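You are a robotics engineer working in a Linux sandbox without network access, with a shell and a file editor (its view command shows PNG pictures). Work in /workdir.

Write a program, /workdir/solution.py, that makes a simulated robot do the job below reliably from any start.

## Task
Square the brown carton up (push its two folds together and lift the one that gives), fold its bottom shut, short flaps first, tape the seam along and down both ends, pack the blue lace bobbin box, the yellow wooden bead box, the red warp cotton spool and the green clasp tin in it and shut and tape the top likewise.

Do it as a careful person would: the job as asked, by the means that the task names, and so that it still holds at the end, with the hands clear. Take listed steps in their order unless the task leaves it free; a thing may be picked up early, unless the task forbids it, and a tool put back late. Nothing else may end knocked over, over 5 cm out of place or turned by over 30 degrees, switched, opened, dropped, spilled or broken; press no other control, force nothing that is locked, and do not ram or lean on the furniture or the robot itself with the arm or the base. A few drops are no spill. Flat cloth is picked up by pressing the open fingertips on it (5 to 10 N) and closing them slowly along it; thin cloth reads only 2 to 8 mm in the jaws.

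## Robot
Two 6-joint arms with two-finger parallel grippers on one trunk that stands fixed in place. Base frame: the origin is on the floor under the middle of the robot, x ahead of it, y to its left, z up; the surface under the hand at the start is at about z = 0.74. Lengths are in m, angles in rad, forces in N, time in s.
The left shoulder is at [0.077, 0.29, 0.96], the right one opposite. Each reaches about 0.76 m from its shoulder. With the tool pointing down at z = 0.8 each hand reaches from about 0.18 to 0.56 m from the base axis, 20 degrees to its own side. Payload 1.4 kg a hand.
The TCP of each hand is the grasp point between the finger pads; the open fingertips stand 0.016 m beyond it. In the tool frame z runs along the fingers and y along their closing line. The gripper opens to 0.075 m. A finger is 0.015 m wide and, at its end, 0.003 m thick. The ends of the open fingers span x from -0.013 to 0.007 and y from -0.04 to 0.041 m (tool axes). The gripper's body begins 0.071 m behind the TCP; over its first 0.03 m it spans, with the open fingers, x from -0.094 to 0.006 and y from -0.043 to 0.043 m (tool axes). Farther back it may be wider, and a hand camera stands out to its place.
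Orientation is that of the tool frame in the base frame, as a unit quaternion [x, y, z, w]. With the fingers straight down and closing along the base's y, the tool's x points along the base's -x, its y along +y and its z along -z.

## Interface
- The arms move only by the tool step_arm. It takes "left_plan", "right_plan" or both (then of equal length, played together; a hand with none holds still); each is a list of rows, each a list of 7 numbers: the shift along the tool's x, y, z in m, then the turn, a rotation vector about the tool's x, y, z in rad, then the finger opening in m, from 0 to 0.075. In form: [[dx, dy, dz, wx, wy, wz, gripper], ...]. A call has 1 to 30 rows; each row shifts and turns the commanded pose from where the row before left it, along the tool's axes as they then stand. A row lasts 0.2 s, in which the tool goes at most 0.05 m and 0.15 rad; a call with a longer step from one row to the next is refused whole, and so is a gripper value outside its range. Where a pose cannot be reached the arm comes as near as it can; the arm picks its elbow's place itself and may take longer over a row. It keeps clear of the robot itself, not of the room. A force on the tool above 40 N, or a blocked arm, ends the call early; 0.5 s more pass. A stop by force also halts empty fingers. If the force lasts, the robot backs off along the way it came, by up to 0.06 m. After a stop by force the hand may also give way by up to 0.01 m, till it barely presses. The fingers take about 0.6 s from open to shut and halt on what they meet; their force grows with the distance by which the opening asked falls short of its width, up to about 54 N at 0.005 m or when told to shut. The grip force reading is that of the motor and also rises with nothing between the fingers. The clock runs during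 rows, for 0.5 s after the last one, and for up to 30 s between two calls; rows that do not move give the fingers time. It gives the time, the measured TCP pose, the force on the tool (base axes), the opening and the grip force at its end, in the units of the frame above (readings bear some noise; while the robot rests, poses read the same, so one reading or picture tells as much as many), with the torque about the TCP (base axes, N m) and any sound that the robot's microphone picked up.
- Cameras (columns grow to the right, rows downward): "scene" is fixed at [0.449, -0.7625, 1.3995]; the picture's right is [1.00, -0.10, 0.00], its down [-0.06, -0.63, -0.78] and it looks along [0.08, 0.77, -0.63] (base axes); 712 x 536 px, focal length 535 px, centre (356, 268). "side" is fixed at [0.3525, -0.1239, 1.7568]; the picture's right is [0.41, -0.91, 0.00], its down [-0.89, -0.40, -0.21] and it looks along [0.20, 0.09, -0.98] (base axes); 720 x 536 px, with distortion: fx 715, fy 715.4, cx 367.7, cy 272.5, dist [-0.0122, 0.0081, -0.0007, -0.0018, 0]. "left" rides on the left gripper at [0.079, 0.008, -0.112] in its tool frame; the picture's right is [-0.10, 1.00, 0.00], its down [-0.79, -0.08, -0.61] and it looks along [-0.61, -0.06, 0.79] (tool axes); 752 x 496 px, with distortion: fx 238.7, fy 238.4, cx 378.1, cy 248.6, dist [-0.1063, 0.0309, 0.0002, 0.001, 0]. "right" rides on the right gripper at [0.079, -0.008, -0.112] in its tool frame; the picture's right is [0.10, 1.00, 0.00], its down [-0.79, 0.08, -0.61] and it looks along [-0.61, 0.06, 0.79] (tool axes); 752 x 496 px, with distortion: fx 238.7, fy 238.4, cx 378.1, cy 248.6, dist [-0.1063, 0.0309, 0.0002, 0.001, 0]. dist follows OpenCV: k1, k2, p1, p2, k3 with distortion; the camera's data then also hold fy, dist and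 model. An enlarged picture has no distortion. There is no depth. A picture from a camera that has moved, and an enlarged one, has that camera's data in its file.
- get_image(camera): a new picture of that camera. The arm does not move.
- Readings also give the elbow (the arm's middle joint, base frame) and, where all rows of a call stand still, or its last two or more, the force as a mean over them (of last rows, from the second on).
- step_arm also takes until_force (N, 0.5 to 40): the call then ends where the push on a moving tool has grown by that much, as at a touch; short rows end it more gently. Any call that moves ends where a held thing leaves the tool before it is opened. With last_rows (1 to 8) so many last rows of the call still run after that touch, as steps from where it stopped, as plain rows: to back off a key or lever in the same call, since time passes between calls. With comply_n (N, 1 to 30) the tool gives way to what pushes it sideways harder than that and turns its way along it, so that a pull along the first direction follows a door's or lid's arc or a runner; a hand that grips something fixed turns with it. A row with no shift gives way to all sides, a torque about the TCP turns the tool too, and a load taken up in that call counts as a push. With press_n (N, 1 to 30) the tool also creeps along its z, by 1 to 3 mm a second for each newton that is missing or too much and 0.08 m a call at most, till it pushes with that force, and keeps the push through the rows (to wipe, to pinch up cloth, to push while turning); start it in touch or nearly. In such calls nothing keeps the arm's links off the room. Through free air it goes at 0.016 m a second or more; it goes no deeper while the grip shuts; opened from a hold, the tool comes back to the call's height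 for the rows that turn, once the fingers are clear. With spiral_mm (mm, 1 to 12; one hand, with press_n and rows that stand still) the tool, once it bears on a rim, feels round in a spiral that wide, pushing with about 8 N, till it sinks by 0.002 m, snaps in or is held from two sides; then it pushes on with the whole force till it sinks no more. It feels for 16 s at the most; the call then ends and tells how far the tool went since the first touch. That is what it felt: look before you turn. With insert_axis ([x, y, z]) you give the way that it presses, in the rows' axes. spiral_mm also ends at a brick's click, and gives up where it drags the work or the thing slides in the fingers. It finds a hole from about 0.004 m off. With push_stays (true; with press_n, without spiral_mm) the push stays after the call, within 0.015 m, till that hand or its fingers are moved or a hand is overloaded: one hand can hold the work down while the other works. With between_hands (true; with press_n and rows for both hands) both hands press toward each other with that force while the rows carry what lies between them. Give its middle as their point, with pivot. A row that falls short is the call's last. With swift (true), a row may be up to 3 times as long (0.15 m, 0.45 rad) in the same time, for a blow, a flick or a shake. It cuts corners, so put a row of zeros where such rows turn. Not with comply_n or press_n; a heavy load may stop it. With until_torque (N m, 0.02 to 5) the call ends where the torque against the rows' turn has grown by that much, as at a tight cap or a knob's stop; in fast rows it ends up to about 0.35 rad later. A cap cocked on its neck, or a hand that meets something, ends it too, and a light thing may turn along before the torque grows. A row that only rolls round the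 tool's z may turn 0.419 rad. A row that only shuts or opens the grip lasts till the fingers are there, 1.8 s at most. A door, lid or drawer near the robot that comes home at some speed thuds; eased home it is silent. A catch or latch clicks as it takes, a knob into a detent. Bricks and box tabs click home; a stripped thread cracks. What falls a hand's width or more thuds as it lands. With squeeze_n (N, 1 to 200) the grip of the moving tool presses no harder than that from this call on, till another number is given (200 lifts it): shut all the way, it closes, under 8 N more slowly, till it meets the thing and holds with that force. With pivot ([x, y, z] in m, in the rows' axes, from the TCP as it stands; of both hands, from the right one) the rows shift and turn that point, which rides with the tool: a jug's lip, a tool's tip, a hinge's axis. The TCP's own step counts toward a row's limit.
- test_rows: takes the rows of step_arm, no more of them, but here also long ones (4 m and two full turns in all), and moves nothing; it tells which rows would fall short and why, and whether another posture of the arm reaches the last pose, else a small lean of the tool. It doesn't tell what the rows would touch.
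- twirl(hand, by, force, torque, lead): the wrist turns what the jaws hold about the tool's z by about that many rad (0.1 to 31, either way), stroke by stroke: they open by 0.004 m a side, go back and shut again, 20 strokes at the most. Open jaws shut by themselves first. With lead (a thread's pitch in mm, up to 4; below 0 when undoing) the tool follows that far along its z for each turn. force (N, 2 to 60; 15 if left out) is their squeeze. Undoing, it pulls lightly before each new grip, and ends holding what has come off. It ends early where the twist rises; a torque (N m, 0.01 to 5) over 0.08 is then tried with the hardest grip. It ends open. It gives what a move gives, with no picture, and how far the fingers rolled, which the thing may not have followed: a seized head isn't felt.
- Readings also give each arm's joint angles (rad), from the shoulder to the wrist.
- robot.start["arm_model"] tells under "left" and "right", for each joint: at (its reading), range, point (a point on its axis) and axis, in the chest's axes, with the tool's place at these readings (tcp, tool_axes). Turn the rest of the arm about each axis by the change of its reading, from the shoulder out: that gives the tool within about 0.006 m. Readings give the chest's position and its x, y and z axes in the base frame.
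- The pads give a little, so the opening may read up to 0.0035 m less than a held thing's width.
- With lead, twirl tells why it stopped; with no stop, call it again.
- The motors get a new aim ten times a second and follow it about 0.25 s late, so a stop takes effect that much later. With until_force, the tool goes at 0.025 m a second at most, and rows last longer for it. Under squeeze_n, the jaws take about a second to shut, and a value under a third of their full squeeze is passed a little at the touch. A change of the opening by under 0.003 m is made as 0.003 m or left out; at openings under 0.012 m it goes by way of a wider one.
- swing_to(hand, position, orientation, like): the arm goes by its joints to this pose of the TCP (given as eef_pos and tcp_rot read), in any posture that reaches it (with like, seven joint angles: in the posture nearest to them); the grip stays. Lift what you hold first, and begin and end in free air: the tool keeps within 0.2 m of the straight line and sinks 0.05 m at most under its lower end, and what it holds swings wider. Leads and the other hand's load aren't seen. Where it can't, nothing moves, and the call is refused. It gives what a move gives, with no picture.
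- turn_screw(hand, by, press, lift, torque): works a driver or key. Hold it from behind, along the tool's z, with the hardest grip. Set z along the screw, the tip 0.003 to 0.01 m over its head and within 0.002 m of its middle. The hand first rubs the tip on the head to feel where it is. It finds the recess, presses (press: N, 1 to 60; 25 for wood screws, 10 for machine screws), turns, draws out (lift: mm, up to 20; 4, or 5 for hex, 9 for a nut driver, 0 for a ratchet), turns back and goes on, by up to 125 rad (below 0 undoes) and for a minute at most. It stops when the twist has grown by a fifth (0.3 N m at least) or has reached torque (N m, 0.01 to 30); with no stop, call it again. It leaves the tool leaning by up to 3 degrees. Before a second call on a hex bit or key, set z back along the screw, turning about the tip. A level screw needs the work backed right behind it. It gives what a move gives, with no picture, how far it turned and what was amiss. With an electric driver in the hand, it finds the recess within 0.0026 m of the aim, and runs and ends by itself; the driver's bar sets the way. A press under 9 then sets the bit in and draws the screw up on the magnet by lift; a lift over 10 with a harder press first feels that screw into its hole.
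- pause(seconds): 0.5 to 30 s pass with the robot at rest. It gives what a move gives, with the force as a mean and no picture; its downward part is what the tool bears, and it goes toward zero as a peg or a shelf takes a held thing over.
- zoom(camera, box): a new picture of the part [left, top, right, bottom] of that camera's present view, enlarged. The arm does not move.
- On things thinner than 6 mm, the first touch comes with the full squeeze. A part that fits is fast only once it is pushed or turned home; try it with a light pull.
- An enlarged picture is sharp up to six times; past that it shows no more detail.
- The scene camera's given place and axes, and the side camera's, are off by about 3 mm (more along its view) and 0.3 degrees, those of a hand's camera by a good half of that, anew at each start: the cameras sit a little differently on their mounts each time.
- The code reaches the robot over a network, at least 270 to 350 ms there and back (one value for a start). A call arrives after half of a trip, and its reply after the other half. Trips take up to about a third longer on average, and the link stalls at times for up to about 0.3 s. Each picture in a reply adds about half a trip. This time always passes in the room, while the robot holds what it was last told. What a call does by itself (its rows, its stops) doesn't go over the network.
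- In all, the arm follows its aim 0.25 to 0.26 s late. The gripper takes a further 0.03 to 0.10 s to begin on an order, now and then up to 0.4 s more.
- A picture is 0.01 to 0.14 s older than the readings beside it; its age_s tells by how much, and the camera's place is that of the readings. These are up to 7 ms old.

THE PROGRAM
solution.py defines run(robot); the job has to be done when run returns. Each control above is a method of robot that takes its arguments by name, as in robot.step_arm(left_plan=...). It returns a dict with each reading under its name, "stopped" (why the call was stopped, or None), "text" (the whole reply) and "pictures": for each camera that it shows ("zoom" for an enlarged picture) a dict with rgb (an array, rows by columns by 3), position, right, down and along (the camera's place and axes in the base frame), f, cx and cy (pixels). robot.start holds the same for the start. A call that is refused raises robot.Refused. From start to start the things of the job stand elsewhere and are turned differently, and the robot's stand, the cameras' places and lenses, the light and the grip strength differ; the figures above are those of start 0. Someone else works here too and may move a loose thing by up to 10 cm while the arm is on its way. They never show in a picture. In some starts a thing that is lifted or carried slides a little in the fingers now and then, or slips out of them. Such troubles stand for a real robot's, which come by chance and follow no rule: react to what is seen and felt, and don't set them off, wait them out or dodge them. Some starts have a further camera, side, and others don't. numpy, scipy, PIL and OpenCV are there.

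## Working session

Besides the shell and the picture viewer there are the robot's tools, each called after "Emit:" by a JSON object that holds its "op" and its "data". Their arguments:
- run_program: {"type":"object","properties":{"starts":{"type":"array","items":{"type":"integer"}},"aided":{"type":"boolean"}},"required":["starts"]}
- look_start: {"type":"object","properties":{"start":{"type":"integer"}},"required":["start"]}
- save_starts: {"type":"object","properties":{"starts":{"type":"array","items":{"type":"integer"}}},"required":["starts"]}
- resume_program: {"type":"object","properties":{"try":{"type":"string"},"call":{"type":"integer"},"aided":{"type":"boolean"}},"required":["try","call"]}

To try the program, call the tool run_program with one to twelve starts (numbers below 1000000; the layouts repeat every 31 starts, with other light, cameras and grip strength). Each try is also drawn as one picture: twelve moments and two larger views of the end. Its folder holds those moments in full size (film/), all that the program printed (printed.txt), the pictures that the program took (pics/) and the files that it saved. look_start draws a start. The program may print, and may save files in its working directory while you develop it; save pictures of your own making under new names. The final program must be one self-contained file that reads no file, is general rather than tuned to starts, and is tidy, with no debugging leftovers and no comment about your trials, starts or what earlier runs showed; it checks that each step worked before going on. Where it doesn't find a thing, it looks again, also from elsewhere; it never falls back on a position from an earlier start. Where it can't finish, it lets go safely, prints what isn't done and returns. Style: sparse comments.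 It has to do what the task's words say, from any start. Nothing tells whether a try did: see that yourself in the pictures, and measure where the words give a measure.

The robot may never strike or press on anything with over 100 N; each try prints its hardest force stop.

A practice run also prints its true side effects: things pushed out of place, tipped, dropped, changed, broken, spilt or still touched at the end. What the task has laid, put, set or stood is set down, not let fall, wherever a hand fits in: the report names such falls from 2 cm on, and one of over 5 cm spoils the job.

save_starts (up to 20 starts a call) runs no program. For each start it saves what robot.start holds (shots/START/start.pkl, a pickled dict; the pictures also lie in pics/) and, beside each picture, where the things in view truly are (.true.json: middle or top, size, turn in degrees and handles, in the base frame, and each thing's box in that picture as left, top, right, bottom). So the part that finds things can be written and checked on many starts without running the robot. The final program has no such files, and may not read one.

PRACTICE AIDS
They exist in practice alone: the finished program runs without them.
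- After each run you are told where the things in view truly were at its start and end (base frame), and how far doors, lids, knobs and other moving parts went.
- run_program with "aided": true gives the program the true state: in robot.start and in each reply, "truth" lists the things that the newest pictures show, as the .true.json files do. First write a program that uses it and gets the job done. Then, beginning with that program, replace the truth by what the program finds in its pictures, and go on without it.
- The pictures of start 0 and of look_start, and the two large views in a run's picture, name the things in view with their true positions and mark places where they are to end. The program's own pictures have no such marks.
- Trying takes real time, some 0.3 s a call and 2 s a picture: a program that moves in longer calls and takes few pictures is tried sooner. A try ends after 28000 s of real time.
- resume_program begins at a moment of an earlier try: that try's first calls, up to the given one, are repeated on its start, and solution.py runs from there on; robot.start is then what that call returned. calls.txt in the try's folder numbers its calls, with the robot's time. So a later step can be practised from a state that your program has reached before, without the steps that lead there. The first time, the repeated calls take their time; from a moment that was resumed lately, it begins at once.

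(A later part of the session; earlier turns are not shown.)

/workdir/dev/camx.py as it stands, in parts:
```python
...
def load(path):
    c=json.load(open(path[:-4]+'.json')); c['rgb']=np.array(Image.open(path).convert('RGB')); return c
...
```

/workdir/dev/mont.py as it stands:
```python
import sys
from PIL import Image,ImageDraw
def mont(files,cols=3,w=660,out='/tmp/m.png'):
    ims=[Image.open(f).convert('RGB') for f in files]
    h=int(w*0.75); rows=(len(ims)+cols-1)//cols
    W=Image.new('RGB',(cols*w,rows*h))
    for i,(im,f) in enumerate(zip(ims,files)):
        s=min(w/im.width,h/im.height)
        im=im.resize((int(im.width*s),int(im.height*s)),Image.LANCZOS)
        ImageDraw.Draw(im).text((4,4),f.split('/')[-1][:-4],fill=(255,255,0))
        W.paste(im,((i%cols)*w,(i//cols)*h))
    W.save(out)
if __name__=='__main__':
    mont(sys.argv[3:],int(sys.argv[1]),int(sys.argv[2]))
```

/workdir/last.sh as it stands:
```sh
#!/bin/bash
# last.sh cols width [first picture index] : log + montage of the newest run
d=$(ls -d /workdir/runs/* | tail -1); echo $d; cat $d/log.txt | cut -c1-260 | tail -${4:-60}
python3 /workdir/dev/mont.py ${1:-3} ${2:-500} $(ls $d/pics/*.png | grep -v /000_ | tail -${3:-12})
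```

```bash
mkdir -p /workdir/src; cd /workdir/src; cat > a_base.py <<'E'
import numpy as np
import cv2
from scipy.spatial.transform import Rotation as Rot

TABLE = 0.74
UP = np.array([0.0, 0.0, 1.0])
HANDS = ('left', 'right')
OPEN = 0.075
TIP = 0.016
rad = np.radians


class Trouble(Exception):
    pass


def vec(*a):
    return np.array(a, float)


def unit(v):
    v = np.asarray(v, float)
    return v / np.linalg.norm(v)


def rot(axis, angle):
    return Rot.from_rotvec(unit(axis) * angle).as_matrix()


def frame(z, x):
    """Tool axes with the fingers along z and the camera side as near to x as can be."""
    z = unit(z)
    x = unit(np.asarray(x, float) - z * (z @ x))
    return np.column_stack([x, np.cross(z, x), z])


def heading(a):
    return vec(np.cos(a), np.sin(a), 0)


def bearing(v):
    return np.arctan2(v[1], v[0])


def wrap(a, period=2 * np.pi):
    return (a + period / 2) % period - period / 2


def mix(a, b, angle):
    return np.cos(angle) * a + np.sin(angle) * b


class Pose:
    def __init__(self, p, R):
        self.p = np.array(p, float)
        self.R = np.array(R, float)

    def __mul__(self, o):
        return Pose(self.p + self.R @ o.p, self.R @ o.R)

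    def __call__(self, x):
        return np.asarray(x, float) @ self.R.T + self.p

    def inv(self):
        return Pose(-self.R.T @ self.p, self.R.T)

    def shifted(self, d):
        return Pose(self.p + d, self.R)

    def back(self, d):
        return Pose(self.p - d * self.R[:, 2], self.R)

    def turned(self, axis, angle, about=None):
        r = rot(axis, angle)
        c = self.p if about is None else np.asarray(about, float)
        return Pose(c + r @ (self.p - c), r @ self.R)

    def toward(self, o, t):
        w = Rot.from_matrix(self.R.T @ o.R).as_rotvec()
        return Pose(self.p + t * (o.p - self.p), self.R @ Rot.from_rotvec(t * w).as_matrix())

    def gap(self, o):
        return np.linalg.norm(o.p - self.p), Rot.from_matrix(self.R.T @ o.R).magnitude()

    @property
    def yaw(self):
        return bearing(self.R[:, 0])


def flat_pose(p, yaw):
    return Pose(p, rot(UP, yaw))


def tip_pose(tip, z, x):
    return Pose(tip, frame(z, x)).back(TIP)


E
cat > b_arm.py <<'E'
# ---------------------------------------------------------------- arms

SIDE = {'left': -1, 'right': 1}
UPPER, FORE, CRANK = 0.264, np.hypot(0.245, 0.06), np.arctan2(0.06, 0.245)
LINK, REACH, OFFSET = 0.074, 0.1663, 0.044
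LOW = vec(-2.583, -1.536, 0.035, -1.536, 0.035, -2.059)
HIGH = vec(3.019, 2.059, 3.054, 1.536, 3.107, 2.059)
STIFFNESS = vec(320, 320, 320, 18, 12, 10)
LEVEL = np.array([[0, 0, 1], [0, 1, 0], [-1, 0, 0.0]])


def shoulder(hand):
    return vec(0.06, -0.3 * SIDE[hand], 0.96)


def rot_y(a):
    c, s = np.cos(a), np.sin(a)
    return np.array([[c, 0, s], [0, 1, 0], [-s, 0, c]])


def rot_z(a):
    c, s = np.cos(a), np.sin(a)
    return np.array([[c, -s, 0], [s, c, 0], [0, 0, 1]])


def joints(hand, pose):
    """Joint angles for a tool pose, and how far they are from the nearest limit."""
    s = SIDE[hand]
    w = pose((-OFFSET, 0, -REACH)) - shoulder(hand)
    azimuth = bearing(w)
    local = rot_z(-azimuth) @ pose.R
    z = local[:, 2]
    yaw = np.arcsin(np.clip(z[1], -1, 1))
    pitch = wrap(np.arctan2(-z[2], z[0]) - 1) + 1
    roll = bearing(((rot_y(pitch) @ rot_z(yaw) @ LEVEL).T @ local)[:, 0])
    a, b = np.hypot(w[0], w[1]) - 0.02 - LINK * np.cos(pitch), w[2] + LINK * np.sin(pitch)
    d = np.hypot(a, b)
    bend = np.arccos(np.clip((d * d - UPPER ** 2 - FORE ** 2) / (2 * UPPER * FORE), -1, 1))
    lean = np.arctan2(a, b) - np.arctan2(FORE * np.sin(bend), UPPER + FORE * np.cos(bend))
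    q = vec(s * azimuth, lean, bend + CRANK, pitch - lean - bend - CRANK + np.pi / 2, np.pi / 2 - s * yaw, s * roll)
    return q, min((q - LOW).min(), (HIGH - q).min(), 10 * (UPPER + FORE - d))


def chain(hand, q):
    """Elbow, pitch joint, wrist and tool pose for joint angles."""
    s = SIDE[hand]
    pitch = q[1] + q[2] + q[3] - np.pi / 2
    out = heading(s * q[0])
    elbow = shoulder(hand) + 0.02 * out + UPPER * mix(UP, out, q[1])
    knuckle = elbow + FORE * mix(UP, out, q[1] + q[2] - CRANK)
    wrist = knuckle + LINK * mix(out, -UP, pitch)
    R = rot_z(s * q[0]) @ rot_y(pitch) @ rot_z(s * (np.pi / 2 - q[4])) @ LEVEL @ rot_z(s * q[5])
    return elbow, knuckle, wrist, Pose(wrist + R @ (OFFSET, 0, REACH), R)


def tool(hand, q):
    return chain(hand, q)[3]


def margin(hand, poses):
    return min(joints(hand, p)[1] for p in poses)


def leaning(hand, pose, force, at=None):
    """The command under which the soft arm, held at pose, pushes with force at a point."""
    q = joints(hand, pose)[0]
    local = pose.inv()(pose((0, 0, TIP)) if at is None else at)
    here = tool(hand, q)(local)
    torque = vec(*[(tool(hand, q + 1e-4 * e)(local) - here) @ force / 1e-4 for e in np.eye(6)])
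    return tool(hand, q + torque / STIFFNESS)


class Arms:
    def __init__(self, robot):
        self.robot = robot
        self.state = robot.start
        self.cmd = {h: self.read(h) for h in HANDS}
        self.grip = {h: OPEN for h in HANDS}

    def read(self, hand):
        return Pose(self.state[hand + '_eef_pos'], Rot.from_quat(self.state[hand + '_tcp_rot']).as_matrix())

    def force(self, hand):
        return np.array(self.state[hand + '_ft_force'])

    def opening(self, hand):
        return self.state[hand + '_opening']

    def send(self, track, **options):
        plans = {}
        for h, poses in track.items():
            steps = [a.inv() * b for a, b in zip([self.cmd[h]] + poses, poses)]
            plans[h + '_plan'] = [[*map(float, s.p), *map(float, Rot.from_matrix(s.R).as_rotvec()), float(self.grip[h])]
                                  for s in steps]
            self.cmd[h] = poses[-1]
        self.state = self.robot.step_arm(**plans, **options)
        stopped = self.state['stopped'] or ('out of reach' in self.state['text'] and 'out of reach')
        if stopped:
            for h in track:
                self.cmd[h] = self.read(h)
        return stopped

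    def follow(self, ways, between, step, turn, grip, rest, **options):
        self.grip.update(grip or {})
        for h in grip or {}:
            ways.setdefault(h, [self.cmd[h]])
        track = {h: [self.cmd[h]] for h in ways}
        for k in range(max(map(len, ways.values()))):
            legs = {h: between(h, track[h][-1], w[min(k, len(w) - 1)]) for h, w in ways.items()}
            n = 1
            while True:
                rows = {h: [leg(i / n) for i in range(n + 1)] for h, leg in legs.items()}
                worst = max(max(d / step, a / turn) for r in rows.values() for d, a in map(Pose.gap, r, r[1:]))
                if worst <= 1.0001:
                    break
                n = max(n + 1, int(n * worst))
            for h in ways:
                track[h] += rows[h][1:]
        track = {h: t[1:] + t[-1:] * rest for h, t in track.items()}
        for i in range(0, max(map(len, track.values())), 30):
            stopped = self.send({h: t[i:i + 30] for h, t in track.items()}, **options)
            if stopped:
                return stopped
        return None

    @staticmethod
    def ways(left, right):
        return {h: [w] if isinstance(w, Pose) else list(w) for h, w in zip(HANDS, (left, right)) if w is not None}

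    def move(self, left=None, right=None, step=0.025, turn=0.12, grip=None, rest=0, **options):
        """Straight legs through the given poses; both hands keep in step."""
        return self.follow(self.ways(left, right), lambda h, a, b: lambda t: a.toward(b, t),
                           step, turn, grip, rest, **options)

    def travel(self, left=None, right=None, step=0.048, turn=0.145, grip=None, rest=0, **options):
        """Like move, with each leg even in the joint angles."""
        def between(h, a, b):
            qa, qb = joints(h, a)[0], joints(h, b)[0]
            return lambda t: a if t == 0 else b if t == 1 else tool(h, qa + t * (qb - qa))
        return self.follow(self.ways(left, right), between, step, turn, grip, rest, **options)

    def jaws(self, rest=2, **grip):
        return self.move(grip=grip, rest=rest)


E
cat > dev.py <<'E'
# ---- dev only
import pickle, base64, zlib
np.set_printoptions(precision=4, suppress=True, linewidth=200)
LOG = open('log.txt', 'w')
REC = []


def log(*a):
    print(*a, file=LOG, flush=True)


class Proxy:
    def __init__(self, robot, n=0):
        self._r = robot
        self.n = n
        self.start = robot.start
        self.Refused = robot.Refused
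        self.truth = {}
        self._take(robot.start)

    def _take(self, r):
        t = r.get('truth')
        if t:
            t = t['things'] if isinstance(t, dict) else t
            self.now = {x['name']: x for x in t}
            self.truth.update(self.now)

    def __getattr__(self, name):
        f = getattr(self._r, name)
        def call(**kw):
            r = f(**kw)
            self.n += 1
            self._take(r)
            return r
        return call


_send = Arms.send


def send(self, track, **options):
    for h, t in track.items():
        m = margin(h, t)
        if m < 0.03:
            k = int(np.argmin([joints(h, p)[1] for p in t]))
            log('   !!MARGIN', h, round(np.degrees(m), 1), 'row', k, np.round(np.degrees(joints(h, t[k])[0])))
    aim = {h: t[-1] for h, t in track.items()}
    stopped = _send(self, track, **options)
    REC.append((self.robot.n, {h: (c.p, c.R) for h, c in self.cmd.items()}, {k: v for k, v in self.state.items() if k != 'pictures'}))
    extra = [l[:110] for l in self.state['text'].split('\n') if not l.startswith(('time', 'left_', 'right_', 'chest', 'stops so')) and 'joints allow' not in l]
    for h in track:
        m = self.read(h)
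        i = lambda v: ' '.join(f'{x:.0f}' for x in v)
        log(f"#{self.robot.n} t{self.state['time']:.0f} {h[0]} [{i(m.p * 1000)}] e[{i((m.p - aim[h].p) * 1000)}|"
            f"{i(np.degrees(Rot.from_matrix(m.R @ aim[h].R.T).as_rotvec()))}] F[{i(self.force(h))}] o{self.opening(h) * 1000:.1f}", extra or '')
        extra = None
    return stopped


Arms.send = send


def show(arms, cam='scene', at=None, size=0.2):
    r = arms.robot
    if at is not None:
        c = CAMS[cam]
        q = np.array([c['right'], c['down'], c['along']]) @ (np.asarray(at) - c['position'])
        x, y, w = c['cx'] + c['f'] * q[0] / q[2], c['cy'] + c['f'] * q[1] / q[2], c['f'] * size / q[2]
        H, W = c['shape']
        x, y = np.clip(x, w, W - w), np.clip(y, 0.75 * w, H - 0.75 * w)
        r.zoom(camera=cam, box=[int(x - w), int(y - 0.75 * w), int(x + w), int(y + 0.75 * w)])
    else:
        r.get_image(camera=cam)
    th = getattr(r, 'now', {})
    short = lambda n: ''.join(w[0] for w in n.split()[2:4])
    log(f'   PIC{r.n}', ' '.join(f"{short(n)}={t['now']:.0f}" for n, t in sorted(th.items()) if 'now' in t and 'carton' in n),
        *[f"{n[-6:]}{t['centre']} {t.get('yaw', '')} {t.get('tilt', '')}" for n, t in sorted(th.items()) if n in ('brown carton', 'red tape gun')])
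    return th


CAMS = {}


def begin(robot, packed=None):
    """Returns arms and a dict of saved variables."""
    if packed is None:
        arms = Arms(Proxy(robot))
        for k, c in robot.start['pictures'].items():
            CAMS[k] = {**{a: b for a, b in c.items() if a != 'rgb'}, 'shape': c['rgb'].shape[:2]}
        return arms, {}
    n, cmd, grip, cams, truth, saved = loads(zlib.decompress(base64.b64decode(packed)))
    arms = Arms(Proxy(robot, n))
    arms.cmd, arms.grip = cmd, grip
    arms.robot.truth = truth
    CAMS.update(cams)
    return arms, saved


def dumps(x):
    import io
    class P(pickle.Pickler):
        def persistent_id(self, o):
            if isinstance(o, type) and globals().get(o.__name__) is o:
                return o.__name__
    f = io.BytesIO(); P(f, protocol=2).dump(x)
    return f.getvalue()


def loads(b):
    import io
    class U(pickle.Unpickler):
        def persistent_load(self, name):
            return globals()[name]
    return U(io.BytesIO(b)).load()


def mark(arms, name, **saved):
    if not REC or REC[-1][0] != arms.robot.n:
        arms.move(right=arms.cmd['right'])
    data = (arms.robot.n, arms.cmd, arms.grip, CAMS, arms.robot.truth, saved)
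    open(f'ck_{name}.txt', 'w').write(base64.b64encode(zlib.compress(dumps(data))).decode())
    pickle.dump(REC, open('rec.pkl', 'wb'))
    log(f'== MARK {name} call {arms.robot.n}')


E
cat > build.sh <<'E'
#!/bin/bash
# build.sh [-r RUN NAME] files...
cd /workdir/src
CK="CK = None"
if [ "$1" = "-r" ]; then d=$(ls -d /workdir/runs/$2* | head -1); CK="CK = '$(cat $d/ck_$3.txt)'"; echo $(basename $d) $(grep "MARK $3 " $d/log.txt); shift 3; fi
{ cat a_base.py b_arm.py; for f in "$@"; do cat $f; done; echo; echo "$CK"; } > ../solution.py
python3 -m py_compile ../solution.py
E
chmod +x build.sh
cat > lib.py <<'E'
import sys
for f in ('a_base.py','b_arm.py'):
    exec(open('/workdir/src/'+f).read())
np.set_printoptions(precision=4,suppress=True,linewidth=200)
deg=np.degrees
E
cat > fake.py <<'E'
"""Dry run of solution.py on a perfect robot: catches typos and reach problems."""
import sys,pickle,json,os,numpy as np
from scipy.spatial.transform import Rotation as Rot
os.makedirs('/tmp/fake',exist_ok=True); os.chdir('/tmp/fake')
s=int(sys.argv[1]); ns={'__name__':'solution'}
exec(open('/workdir/solution.py').read(),ns)
class R:
    class Refused(Exception): pass
    def __init__(r):
        r.start=pickle.load(open(f'/workdir/shots/{s}/start.pkl','rb'))
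        r.start['truth']=[t for c in r.start['pictures'] for t in json.load(open(f'/workdir/shots/{s}/pics/000_{c}.true.json'))['things']]
        r.st={k:v for k,v in r.start.items() if k not in('pictures','truth')}; r.st['text']=''
        if ns.get('CK'):
            cmd=ns['loads'](ns['zlib'].decompress(ns['base64'].b64decode(ns['CK'])))[1]
            for h,P in cmd.items(): r.st[h+'_eef_pos']=r.start[h+'_eef_pos']=P.p; r.st[h+'_tcp_rot']=r.start[h+'_tcp_rot']=Rot.from_matrix(P.R).as_quat()
    def step_arm(r,**k):
        for h in('left','right'):
            p=np.array(r.st[h+'_eef_pos']);Q=Rot.from_quat(r.st[h+'_tcp_rot'])
            for w in k.get(h+'_plan',[]):
                assert np.linalg.norm(w[:3])<=.0501 and np.linalg.norm(w[3:6])<=.1501,w
                p=p+Q.apply(w[:3]);Q=Q*Rot.from_rotvec(w[3:6]);r.st[h+'_opening']=w[6]
            r.st[h+'_eef_pos']=p;r.st[h+'_tcp_rot']=Q.as_quat()
        r.st['time']+=.85+.2*len(k.get('left_plan',k.get('right_plan')))
        return dict(r.st)
    def pause(r,seconds): r.st['time']+=seconds; return dict(r.st)
    def get_image(r,camera): return {'pictures':{camera:r.start['pictures'][camera]},'truth':r.start['truth']}
    def zoom(r,camera,box): return {'pictures':{'zoom':r.start['pictures'][camera]},'truth':r.start['truth']}
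ns['run'](R())
L=open('log.txt').read().split('\n')
print('\n'.join(l for l in L if '!!' in l or 'MARK' in l)); print([l for l in L if l.startswith('#')][-1])
E
cat > x_gun1.py <<'E'
def gun_pose(roller, T, lam):
    u = -mix(UP, T, rad(lam)); n = np.cross(UP, T)
    return Pose(roller, np.column_stack([u, np.cross(n, u), n]))


def gun_grip(back, tilt, flip):
    return Pose((-back, 0.033, -0.007), frame((np.sin(tilt), 0, -np.cos(tilt)), (1 if flip else -1, 0, 0)))


def run(robot):
    A, S = begin(robot, CK)
    t = A.robot.truth['red tape gun']
    C = flat_pose(t['centre'], rad(t['yaw']))
    G = C * flat_pose((0.1415, -0.0505, 0), 0)
    g = gun_grip(0.22, 0, False)
    P = G * g
    A.travel(left=Pose((0.3, 0.3, 1.0), frame((0.4, 0, -1), (-1, 0, 0))), right=P.back(0.12), grip={'right': 0.05})
    A.move(right=P, rest=1)
    A.jaws(right=0)
    show(A, at=C.p)
    turn = rad(58) - C.yaw
    A.move(right=[P.shifted(0.012 * UP)] + [P.turned(UP, turn * k / 4, C.p).shifted(0.012 * UP) for k in range(1, 5)] + [P.turned(UP, turn, C.p)], step=0.02)
    A.jaws(right=0.05)
    G = G.turned(UP, turn, C.p)
    A.move(right=A.cmd['right'].back(0.08))
    g = gun_grip(0.19, rad(15), True)
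    P = G * g
    A.travel(right=P.back(0.08))
    show(A, at=C.p)
    A.move(right=P, rest=1)
    A.jaws(right=0)
    show(A, at=C.p)
    A.move(right=P.shifted(0.15 * UP))
    show(A, at=C.p + 0.1 * UP)
    T = heading(rad(115))
    c = vec(*A.robot.truth['brown carton back wall']['centre'][:2], 0.751)
    at = lambda s, z, lam: gun_pose(c + s * T + (z + 0.012) * UP, T, lam) * g
    A.travel(right=at(-0.08, 0.06, 20))
    show(A, at=c + 0.1 * UP, size=0.3)
    mark(A, 'air', c=c, g=g)
    for z in (0.01, -0.003, -0.008):
        A.move(right=at(-0.08, z, 20), step=0.01, rest=1)
    show(A, at=c + 0.1 * UP)
    for s in (-0.04, 0.0, 0.04):
        A.move(right=at(s, -0.008, 20), step=0.008, rest=1)
    show(A, at=c + 0.1 * UP)
    mark(A, 'laid', c=c, g=g)
    A.move(right=at(0.04, 0.03, 20), step=0.008, rest=1)
    show(A, at=c + 0.1 * UP)
E
./build.sh dev.py x_gun1.py; python3 fake.py 17
```

```text
== MARK air call 17
== MARK laid call 26
#27 t43 r [421 -213 983] e[0 0 -0|0 -0 0] F[0 -0 1] o0.0 ['']
```

Emit:
{"op": "run_program", "data": {"starts": [17], "aided": true}}

```text
start 17: the program ran to its end; ended at 47 s after 28 calls; force stops 0; side effects: tape gun is still touched; picture: runs/015_start17/film.png
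truly, at the start (base frame, m): brown carton middle [0.387, -0.157, 0.741], turned -65.0 degrees; blue lace bobbin box middle [0.375, 0.101, 0.754], turned 76.0 degrees; brown carton inside top [0.346, -0.176, 0.813], turned -65.0 degrees; yellow wooden bead box middle [0.484, 0.027, 0.758], turned -54.0 degrees; red warp cotton spool middle [0.619, -0.105, 0.761], turned -52.0 degrees; green clasp tin middle [0.545, 0.135, 0.757], turned 13.0 degrees; brown carton front bottom flap middle [0.309, -0.193, 0.741], turned to 0.0 degrees (shut 90.0, open 0.0); brown carton left bottom flap middle [0.3, -0.164, 0.747], turned to 0.0 degrees (shut 90.0, open 0.0); brown carton back bottom flap middle [0.369, -0.32, 0.75], turned to 0.0 degrees (shut 90.0, open 0.0); brown carton left wall middle [0.374, -0.129, 0.747], turned to 2.0 degrees (shut 90.0, open 0.0); brown carton back wall middle [0.446, -0.283, 0.75], turned to 178.0 degrees (shut 90.0, open 0.0); brown carton right bottom flap middle [0.385, -0.345, 0.744], turned to -0.0 degrees (shut 90.0, open 0.0); brown carton left top flap middle [0.448, -0.095, 0.747], turned to 0.0 degrees (shut 90.0, open 0.0); brown carton front top flap middle [0.464, -0.12, 0.741], turned to 0.0 degrees (shut 90.0, open 0.0); brown carton back top flap middle [0.523, -0.247, 0.75], turned to 0.0 degrees (shut 90.0, open 0.0); red tape gun middle [0.465, -0.5, 0.769], turned 16.0 degrees
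truly, at the end (base frame, m): brown carton middle [0.387, -0.157, 0.741], turned -65.0 degrees; blue lace bobbin box middle [0.375, 0.101, 0.754], turned 76.0 degrees; brown carton inside top [0.346, -0.176, 0.813], turned -65.0 degrees; yellow wooden bead box middle [0.484, 0.027, 0.758], turned -54.0 degrees; red warp cotton spool middle [0.619, -0.105, 0.761], turned -52.0 degrees; green clasp tin middle [0.545, 0.135, 0.757], turned 13.0 degrees; red tape gun middle [0.414, -0.245, 0.925], turned -66.0 degrees; door lever middle [0.139, 0.472, 1.021], turned to -0.0 degrees (shut 0.0, open 40.0); brown carton back wall middle [0.446, -0.283, 0.75], turned to 178.0 degrees (shut 90.0, open 0.0); brown carton left wall middle [0.374, -0.129, 0.747], turned to 2.0 degrees (shut 90.0, open 0.0); brown carton back bottom flap middle [0.369, -0.32, 0.75], turned to 0.0 degrees (shut 90.0, open 0.0); brown carton front bottom flap middle [0.309, -0.193, 0.742], turned to 0.0 degrees (shut 90.0, open 0.0); brown carton right wall middle [0.459, -0.311, 0.744], turned to 2.0 degrees (shut 90.0, open 0.0); brown carton back top flap middle [0.523, -0.247, 0.75], turned to 0.0 degrees (shut 90.0, open 0.0); brown carton left bottom flap middle [0.3, -0.164, 0.747], turned to 0.0 degrees (shut 90.0, open 0.0); brown carton front top flap middle [0.464, -0.12, 0.742], turned to 0.0 degrees (shut 90.0, open 0.0)
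truly, parts that move: brown carton front bottom flap turns from 90 (shut) to 0 (open) degrees: 0 at the start, 0 to 0 on the way, 0 at the end; brown carton left bottom flap turns from 90 (shut) to 0 (open) degrees: 0 at the start, 0 to 0 on the way, 0 at the end; brown carton back bottom flap turns from 90 (shut) to 0 (open) degrees: 0 at the start, 0 to 0 on the way, 0 at the end; brown carton left wall turns from 90 (shut) to 0 (open) degrees: 2 at the start, 2 to 2 on the way, 2 at the end; brown carton back wall turns from 90 (shut) to 0 (open) degrees: 178 at the start, 178 to 178 on the way, 178 at the end; brown carton right bottom flap turns from 90 (shut) to 0 (open) degrees: -0 at the start, -0 to -0 on the way, 0 at the end; brown carton left top flap turns from 90 (shut) to 0 (open) degrees: 0 at the start, 0 to 0 on the way, 0 at the end; brown carton front top flap turns from 90 (shut) to 0 (open) degrees: 0 at the start, 0 to 0 on the way, 0 at the end
```

```bash
cd /workdir; ./last.sh 3 600 9 60
```

```text
/workdir/runs/015_start17
#1 t2 l [300 301 999] e[-0 1 -1|-0 0 1] F[3 1 1] o75.0 
#1 t2 r [394 -537 884] e[-0 2 2|-0 0 -0] F[-4 4 -0] o49.9 
#2 t4 r [394 -539 764] e[0 -1 2|-0 0 -0] F[-2 1 2] o49.9 
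#3 t6 r [394 -538 764] e[-1 1 2|0 0 0] F[-2 1 2] o21.8 
   PIC4 bb=0 bt=0 bw=178 fb=0 lb=0 rb=-0 rt=-0 rw=2 carton[0.387, -0.157, 0.741] -65.0 0 pe gun[0.467, -0.506, 0.769] 13.0 0
#5 t9 r [439 -576 766] e[0 -0 4|0 -0 -0] F[2 -2 4] o21.8 
#6 t11 r [438 -576 765] e[-0 -0 3|0 -0 -0] F[1 0 1] o49.8 
#7 t12 r [440 -575 840] e[2 1 -2|0 0 -0] F[1 0 -3] o49.8 
#8 t18 r [443 -567 841] e[-1 1 2|-0 -0 0] F[4 -4 0] o49.8 
   PIC9 bb=0 bt=0 bw=178 fb=0 lb=0 rb=-0 rt=-0 rw=2 carton[0.387, -0.157, 0.741] -65.0 0 pe gun[0.469, -0.507, 0.769] 55.0 0
#10 t20 r [455 -550 765] e[1 0 3|-1 -0 0] F[-1 0 1] o49.8 
#11 t22 r [454 -550 764] e[0 0 1|-0 0 0] F[-2 1 2] o21.9 
   PIC12 bb=0 bt=0 bw=178 fb=0 lb=0 rb=-0 rt=-0 rw=2 carton[0.387, -0.157, 0.741] -65.0 0 pe gun[0.47, -0.507, 0.769] 55.0 0
#13 t24 r [451 -556 904] e[-3 -5 -8|-2 1 0] F[1 0 -6] o21.8 
   PIC14 bb=0 bt=0 bw=178 fb=0 rb=-0 rt=-0 rw=2 carton[0.387, -0.157, 0.741] -65.0 0 pe gun[0.468, -0.514, 0.904] 55.0 3
#15 t30 r [462 -320 996] e[-9 1 -17|2 5 -1] F[4 -1 -3] o21.8 
   PIC16 bb=0 bt=0 bw=178 fb=0 lw=2 rb=-0 rt=-0 rw=2 carton[0.387, -0.157, 0.741] -65.0 0 pe gun[0.461, -0.352, 0.956] -67.0 90
#17 t31 r [462 -320 995] e[-10 1 -17|2 5 -1] F[2 0 -4] o21.8 
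== MARK air call 17
#18 t34 r [465 -320 948] e[-7 2 -15|2 4 -1] F[-0 -1 -1] o21.8 
#19 t35 r [471 -322 946] e[-1 0 -3|1 1 -1] F[1 0 1] o21.8 
#20 t36 r [473 -322 946] e[1 0 1|1 0 -1] F[-2 0 2] o21.8 
   PIC21 bb=0 bt=0 bw=178 fb=-0 ft=-0 rb=0 rt=0 rw=2 carton[0.387, -0.157, 0.745] -65.0 2 pe gun[0.475, -0.354, 0.91] -54.0 94
#22 t39 r [457 -287 946] e[2 -2 1|-1 -0 -0] F[3 -1 -1] o21.8 
#23 t41 r [442 -252 947] e[4 -2 2|-1 -1 -0] F[4 -2 -1] o21.8 
#24 t43 r [425 -213 949] e[4 0 4|-1 -1 -0] F[4 -1 0] o21.8 
   PIC25 bb=0 bt=0 bw=178 fb=0 ft=0 lt=0 lw=2 rw=2 carton[0.387, -0.157, 0.741] -65.0 0 pe gun[0.43, -0.245, 0.914] -51.0 95
#26 t44 r [425 -213 949] e[4 0 4|-1 -1 -0] F[4 -0 0] o21.8 
== MARK laid call 26
#27 t46 r [414 -215 964] e[-7 -2 -19|-0 4 -0] F[0 1 -6] o21.8 
   PIC28 bb=0 bt=0 bw=178 fb=0 ft=0 lb=0 lw=2 rw=2 carton[0.387, -0.157, 0.741] -65.0 0 pe gun[0.414, -0.245, 0.925] -66.0 90
```

View /tmp/m.png

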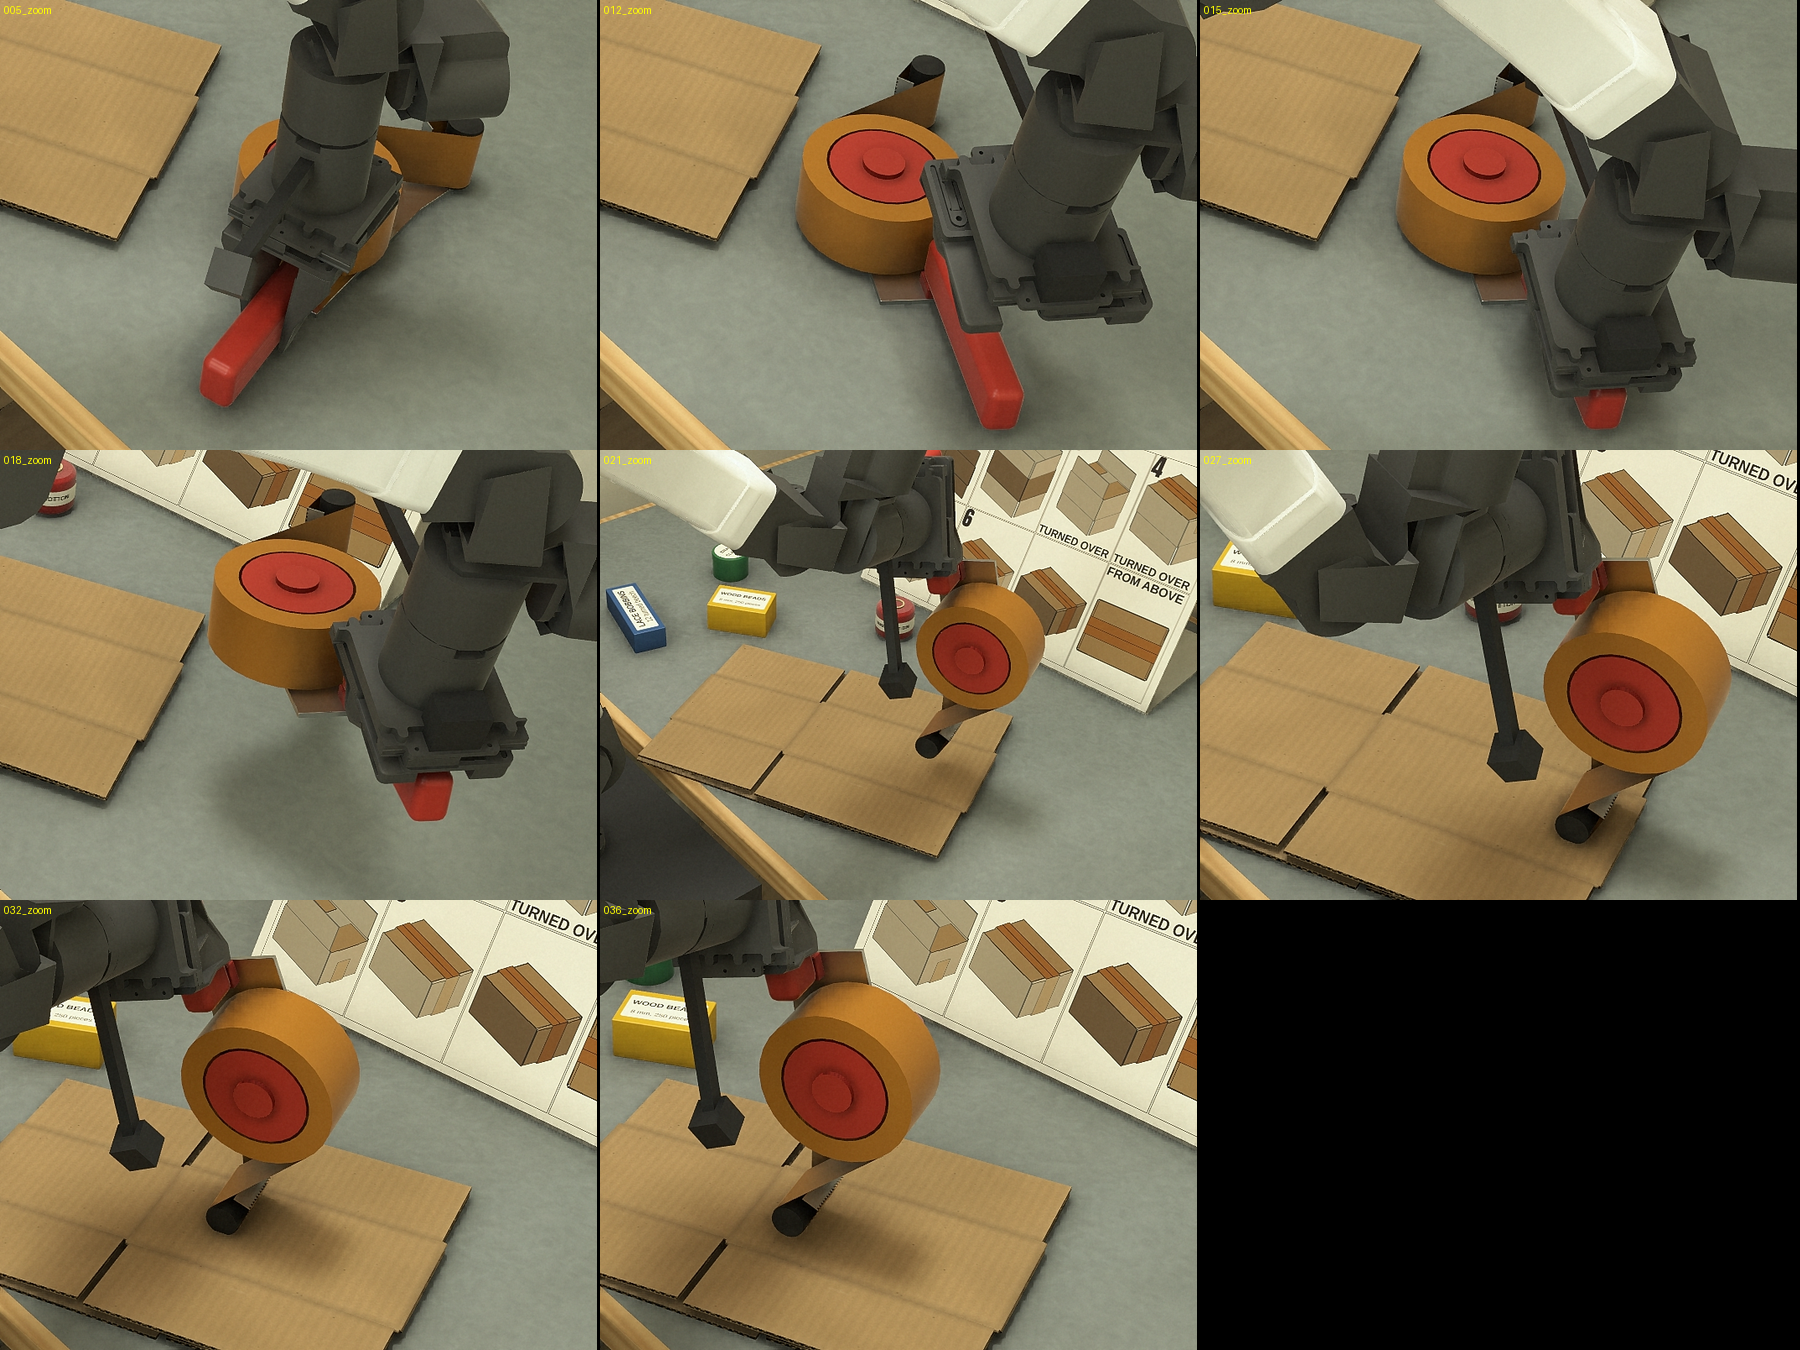

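```bash
cd /workdir/src; cat > x_gun2.py <<'E'
def gun_pose(roller, T, lam):
    u = -mix(UP, T, rad(lam)); n = np.cross(UP, T)
    return Pose(roller, np.column_stack([u, np.cross(n, u), n]))


def run(robot):
    A, S = begin(robot, CK)
    c, g = S['c'], S['g']
    T = heading(rad(115))
    def at(s, z, lam, f=0, pull=0):
        r = c + s * T + (z + 0.012) * UP
        G = gun_pose(r, T, lam)
        P = G * g
        return leaning('right', leaning('right', P, 4.5 * UP, G((-0.11, 0.05, 0))), -f * UP + pull * T, r)
    z = lambda s: show(A, at=c + s * T + 0.03 * UP, size=0.1)
    A.move(right=at(-0.08, 0.02, 20), step=0.01, rest=1)
    z(-0.08)
    A.move(right=at(-0.08, 0.0, 20, 5), step=0.01, rest=1)
    A.move(right=at(-0.08, 0.0, 20, 12), step=0.01, rest=3)
    z(-0.08)
    A.move(right=at(-0.04, 0.0, 20, 12), step=0.006, rest=1)
    z(-0.06)
    A.move(right=at(-0.04, 0.0, -25, 12), step=0.01, turn=0.08, rest=1)
    z(-0.05)
    A.move(right=at(0.02, 0.0, -25, 12), step=0.006, rest=1)
    z(-0.02)
    mark(A, 'laid', c=c, g=g)
    A.move(right=at(0.02, 0.03, 0), step=0.008, rest=1)
    z(-0.02)
E
./build.sh -r 015 air dev.py x_gun2.py; python3 fake.py 17
```

```text
015_start17 == MARK air call 17
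== MARK laid call 29
#30 t21 r [464 -292 997] e[0 0 0|0 -0 0] F[0 -0 1] o0.0 ['']
```

Emit:
{"op": "resume_program", "data": {"try": "015_start17", "call": 17, "aided": true}}

```text
start 17: the program ran to its end; ended at 55 s after 14 calls; force stops 0; side effects: tape gun is still touched; picture: runs/016_start17/film.png
truly, at the start (base frame, m): brown carton middle [0.387, -0.157, 0.741], turned -65.0 degrees; blue lace bobbin box middle [0.375, 0.101, 0.754], turned 76.0 degrees; brown carton inside top [0.346, -0.176, 0.813], turned -65.0 degrees; yellow wooden bead box middle [0.484, 0.027, 0.758], turned -54.0 degrees; red warp cotton spool middle [0.619, -0.105, 0.761], turned -52.0 degrees; green clasp tin middle [0.545, 0.135, 0.757], turned 13.0 degrees; brown carton front bottom flap middle [0.309, -0.193, 0.741], turned to 0.0 degrees (shut 90.0, open 0.0); brown carton left bottom flap middle [0.3, -0.164, 0.747], turned to 0.0 degrees (shut 90.0, open 0.0); brown carton back bottom flap middle [0.369, -0.32, 0.75], turned to 0.0 degrees (shut 90.0, open 0.0); brown carton left wall middle [0.374, -0.129, 0.747], turned to 2.0 degrees (shut 90.0, open 0.0); brown carton back wall middle [0.446, -0.283, 0.75], turned to 178.0 degrees (shut 90.0, open 0.0); brown carton right bottom flap middle [0.385, -0.345, 0.744], turned to -0.0 degrees (shut 90.0, open 0.0); brown carton left top flap middle [0.448, -0.095, 0.747], turned to 0.0 degrees (shut 90.0, open 0.0); brown carton front top flap middle [0.464, -0.12, 0.741], turned to 0.0 degrees (shut 90.0, open 0.0); brown carton back top flap middle [0.523, -0.247, 0.75], turned to 0.0 degrees (shut 90.0, open 0.0); red tape gun middle [0.465, -0.5, 0.769], turned 16.0 degrees
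truly, at the end (base frame, m): brown carton middle [0.387, -0.157, 0.741], turned -65.0 degrees; blue lace bobbin box middle [0.375, 0.101, 0.754], turned 76.0 degrees; brown carton inside top [0.346, -0.175, 0.813], turned -65.0 degrees; yellow wooden bead box middle [0.484, 0.027, 0.758], turned -54.0 degrees; red warp cotton spool middle [0.619, -0.105, 0.761], turned -52.0 degrees; green clasp tin middle [0.545, 0.135, 0.757], turned 13.0 degrees; red tape gun middle [0.454, -0.307, 0.936], turned 62.0 degrees; door lever middle [0.139, 0.472, 1.021], turned to -0.0 degrees (shut 0.0, open 40.0); brown carton back wall middle [0.446, -0.283, 0.75], turned to 178.0 degrees (shut 90.0, open 0.0); brown carton right wall middle [0.459, -0.311, 0.744], turned to 2.0 degrees (shut 90.0, open 0.0); brown carton back bottom flap middle [0.369, -0.32, 0.75], turned to 0.0 degrees (shut 90.0, open 0.0); brown carton back top flap middle [0.523, -0.247, 0.75], turned to 0.0 degrees (shut 90.0, open 0.0); brown carton right bottom flap middle [0.385, -0.345, 0.744], turned to 0.0 degrees (shut 90.0, open 0.0); brown carton right top flap middle [0.533, -0.276, 0.744], turned to 0.0 degrees (shut 90.0, open 0.0); brown carton left wall middle [0.374, -0.129, 0.747], turned to 2.0 degrees (shut 90.0, open 0.0); brown carton front bottom flap middle [0.309, -0.193, 0.741], turned to -0.0 degrees (shut 90.0, open 0.0)
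truly, parts that move: brown carton front bottom flap turns from 90 (shut) to 0 (open) degrees: 0 at the start, 0 to 0 on the way, -0 at the end; brown carton left bottom flap turns from 90 (shut) to 0 (open) degrees: 0 at the start, 0 to 0 on the way, 0 at the end; brown carton back bottom flap turns from 90 (shut) to 0 (open) degrees: 0 at the start, 0 to 0 on the way, 0 at the end; brown carton left wall turns from 90 (shut) to 0 (open) degrees: 2 at the start, 2 to 2 on the way, 2 at the end; brown carton back wall turns from 90 (shut) to 0 (open) degrees: 178 at the start, 178 to 178 on the way, 178 at the end; brown carton right bottom flap turns from 90 (shut) to 0 (open) degrees: -0 at the start, -0 to -0 on the way, 0 at the end; brown carton left top flap turns from 90 (shut) to 0 (open) degrees: 0 at the start, 0 to 0 on the way, 0 at the end; brown carton front top flap turns from 90 (shut) to 0 (open) degrees: 0 at the start, 0 to 0 on the way, -0 at the end
```

```bash
cd /workdir; ./last.sh 3 600 6 60
```

```text
/workdir/runs/016_start17
#18 t33 r [470 -322 970] e[-8 1 -20|2 5 -1] F[-4 1 -3] o21.8 
   PIC19 bb=0 bt=0 bw=178 fb=0 ft=0 rb=-0 rt=-0 rw=2 carton[0.387, -0.157, 0.741] -65.0 0 pe gun[0.472, -0.353, 0.933] -57.0 93
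#20 t35 r [469 -320 946] e[-3 2 -5|1 2 0] F[-2 -1 3] o21.8 
#21 t38 r [468 -320 945] e[9 -2 18|-2 -5 1] F[-1 -0 5] o21.8 
   PIC22 bb=0 bt=0 bw=178 fb=-0 ft=-0 rb=0 rt=0 rw=2 carton[0.387, -0.157, 0.745] -65.0 2 pe gun[0.47, -0.353, 0.91] -57.0 93
#23 t40 r [453 -288 945] e[12 -5 19|-3 -5 0] F[2 -2 3] o21.8 
   PIC24 bb=0 bt=0 bw=178 fb=-0 lw=2 rb=0 rt=0 rw=2 carton[0.387, -0.157, 0.745] -65.0 2 pe gun[0.456, -0.322, 0.911] -59.0 92
#25 t45 r [522 -424 918] e[1 5 6|4 1 -0] F[-1 2 5] o21.8 
   PIC26 bb=0 bt=0 bw=178 fb=-0 ft=-0 lw=2 rb=0 rw=2 carton[0.387, -0.157, 0.745] -65.0 2 pe gun[0.511, -0.423, 0.872] 105.0 93
#27 t49 r [495 -370 918] e[-0 4 6|4 1 0] F[2 -4 6] o21.8 
   PIC28 bb=0 bt=0 bw=178 fb=-0 ft=-0 lw=2 rb=0 rw=2 carton[0.387, -0.157, 0.745] -65.0 2 pe gun[0.483, -0.37, 0.873] 105.0 93
#29 t51 r [495 -370 918] e[-0 4 6|4 1 0] F[2 -2 5] o21.8 
== MARK laid call 29
#30 t55 r [458 -290 981] e[-5 2 -16|1 4 -0] F[4 -2 -4] o21.8 
   PIC31 bb=0 bt=0 bw=178 fb=-0 lw=2 rb=0 rt=0 rw=2 carton[0.387, -0.157, 0.741] -65.0 0 pe gun[0.454, -0.307, 0.936] 62.0 93
```

View /tmp/m.png

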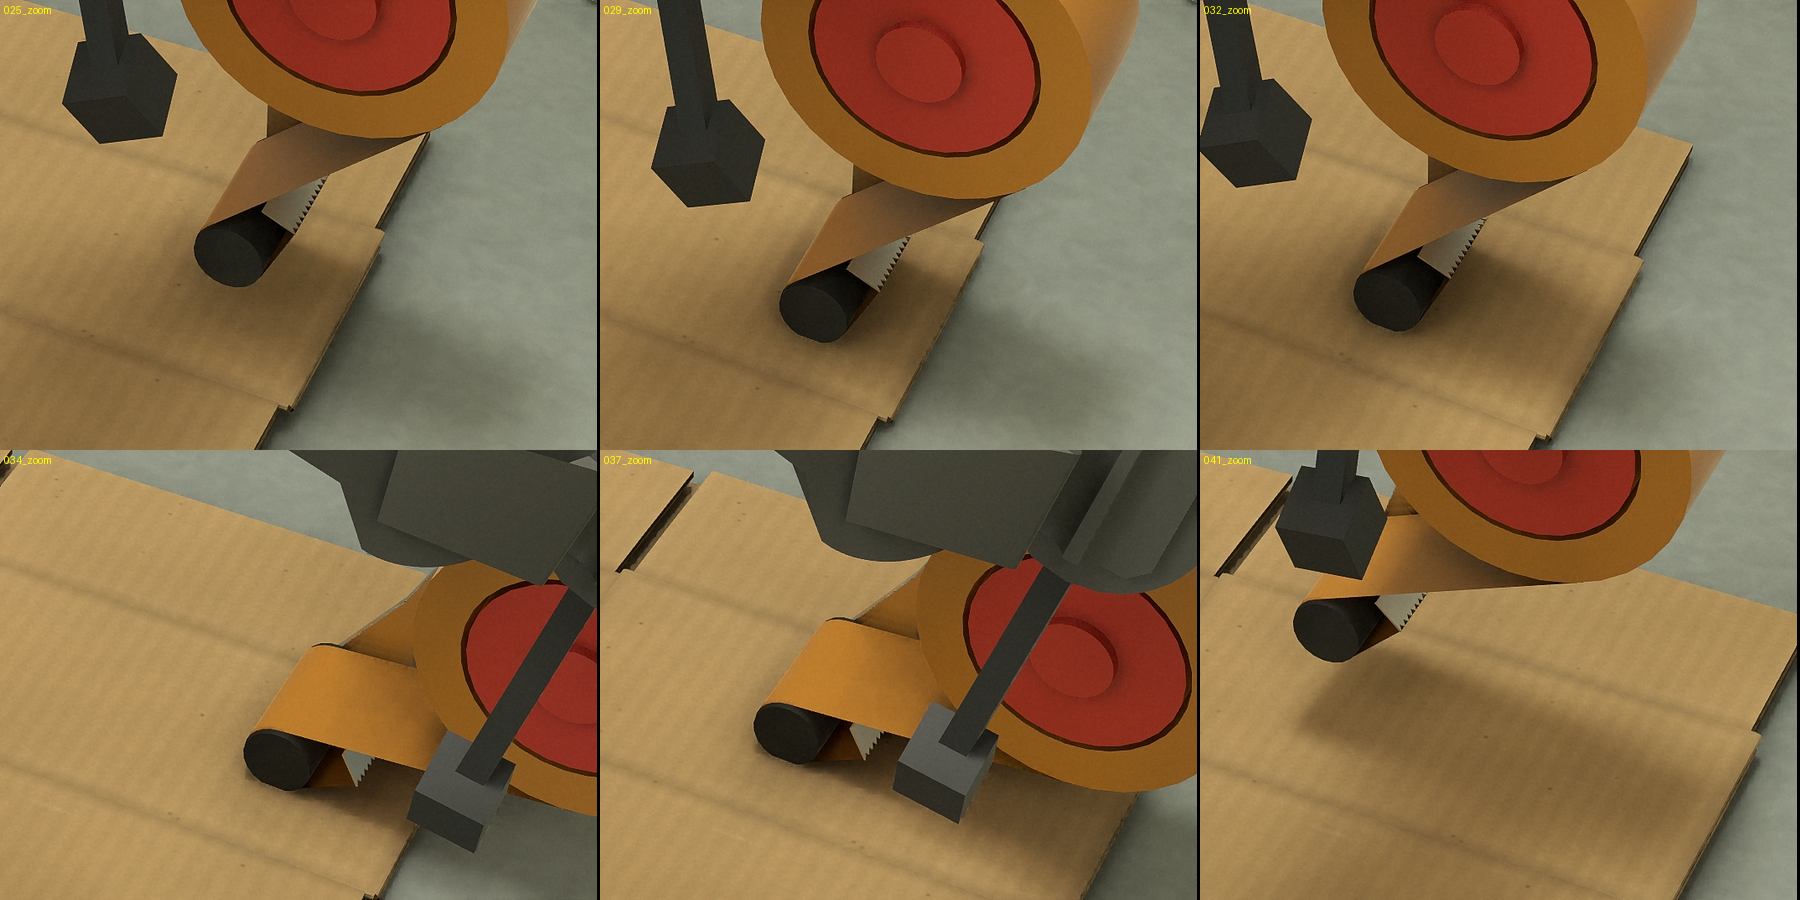

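```bash
cd /workdir/src; cat > x_gun2.py <<'E'
def gun_pose(roller, T, lam):
    u = -mix(UP, T, rad(lam)); n = np.cross(UP, T)
    return Pose(roller, np.column_stack([u, np.cross(n, u), n]))


def run(robot):
    A, S = begin(robot, CK)
    c, g = S['c'], S['g']
    T = heading(rad(115))
    def at(s, z, lam, f=0, pull=0):
        r = c + s * T + (z + 0.012) * UP
        G = gun_pose(r, T, lam)
        P = G * g
        return leaning('right', leaning('right', P, 4.5 * UP, G((-0.11, 0.05, 0))), -f * UP + pull * T, r)
    z = lambda s: show(A, at=c + s * T + 0.03 * UP, size=0.12)
    A.move(right=at(-0.03, 0.02, 10), step=0.02)
    A.move(right=at(-0.03, -0.008, 10, 18), step=0.01, rest=3)
    A.move(right=at(0.02, -0.008, 10, 18), step=0.006, rest=1)
    z(0)
    A.move(right=at(0.02, 0.03, 10), step=0.02)
    A.move(right=at(0.04, 0.03, -42), step=0.03)
    A.move(right=at(0.04, -0.008, -42, 8), step=0.01, rest=3)
    z(0.04)
    A.move(right=at(0.08, -0.008, -42, 8), step=0.006, rest=1)
    z(0.06)
    A.move(right=at(0.08, 0.03, -42), step=0.02)
    A.move(right=at(0.13, 0.03, 0), step=0.03)
    A.move(right=at(0.13, -0.01, 0, 10), step=0.01, rest=3)
    A.move(right=at(0.19, -0.01, 0, 10), step=0.006, rest=1)
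    z(0.13)
    A.move(right=at(0.19, 0.03, 0), step=0.02)
    A.move(right=at(0.0, 0.03, 50), step=0.03)
    A.move(right=at(0.0, -0.008, 50, 10), step=0.01, rest=3)
    A.move(right=at(0.05, -0.008, 50, 10), step=0.006, rest=1)
    z(0.0)
    A.move(right=at(0.05, 0.03, 30), step=0.02)
    z(0.05)
E
./build.sh -r 015 air dev.py x_gun2.py; python3 fake.py 17
```

```text
015_start17 == MARK air call 17

#38 t39 r [409 -175 991] e[-0 0 -0|0 -0 -0] F[0 -0 1] o0.0 ['']
```

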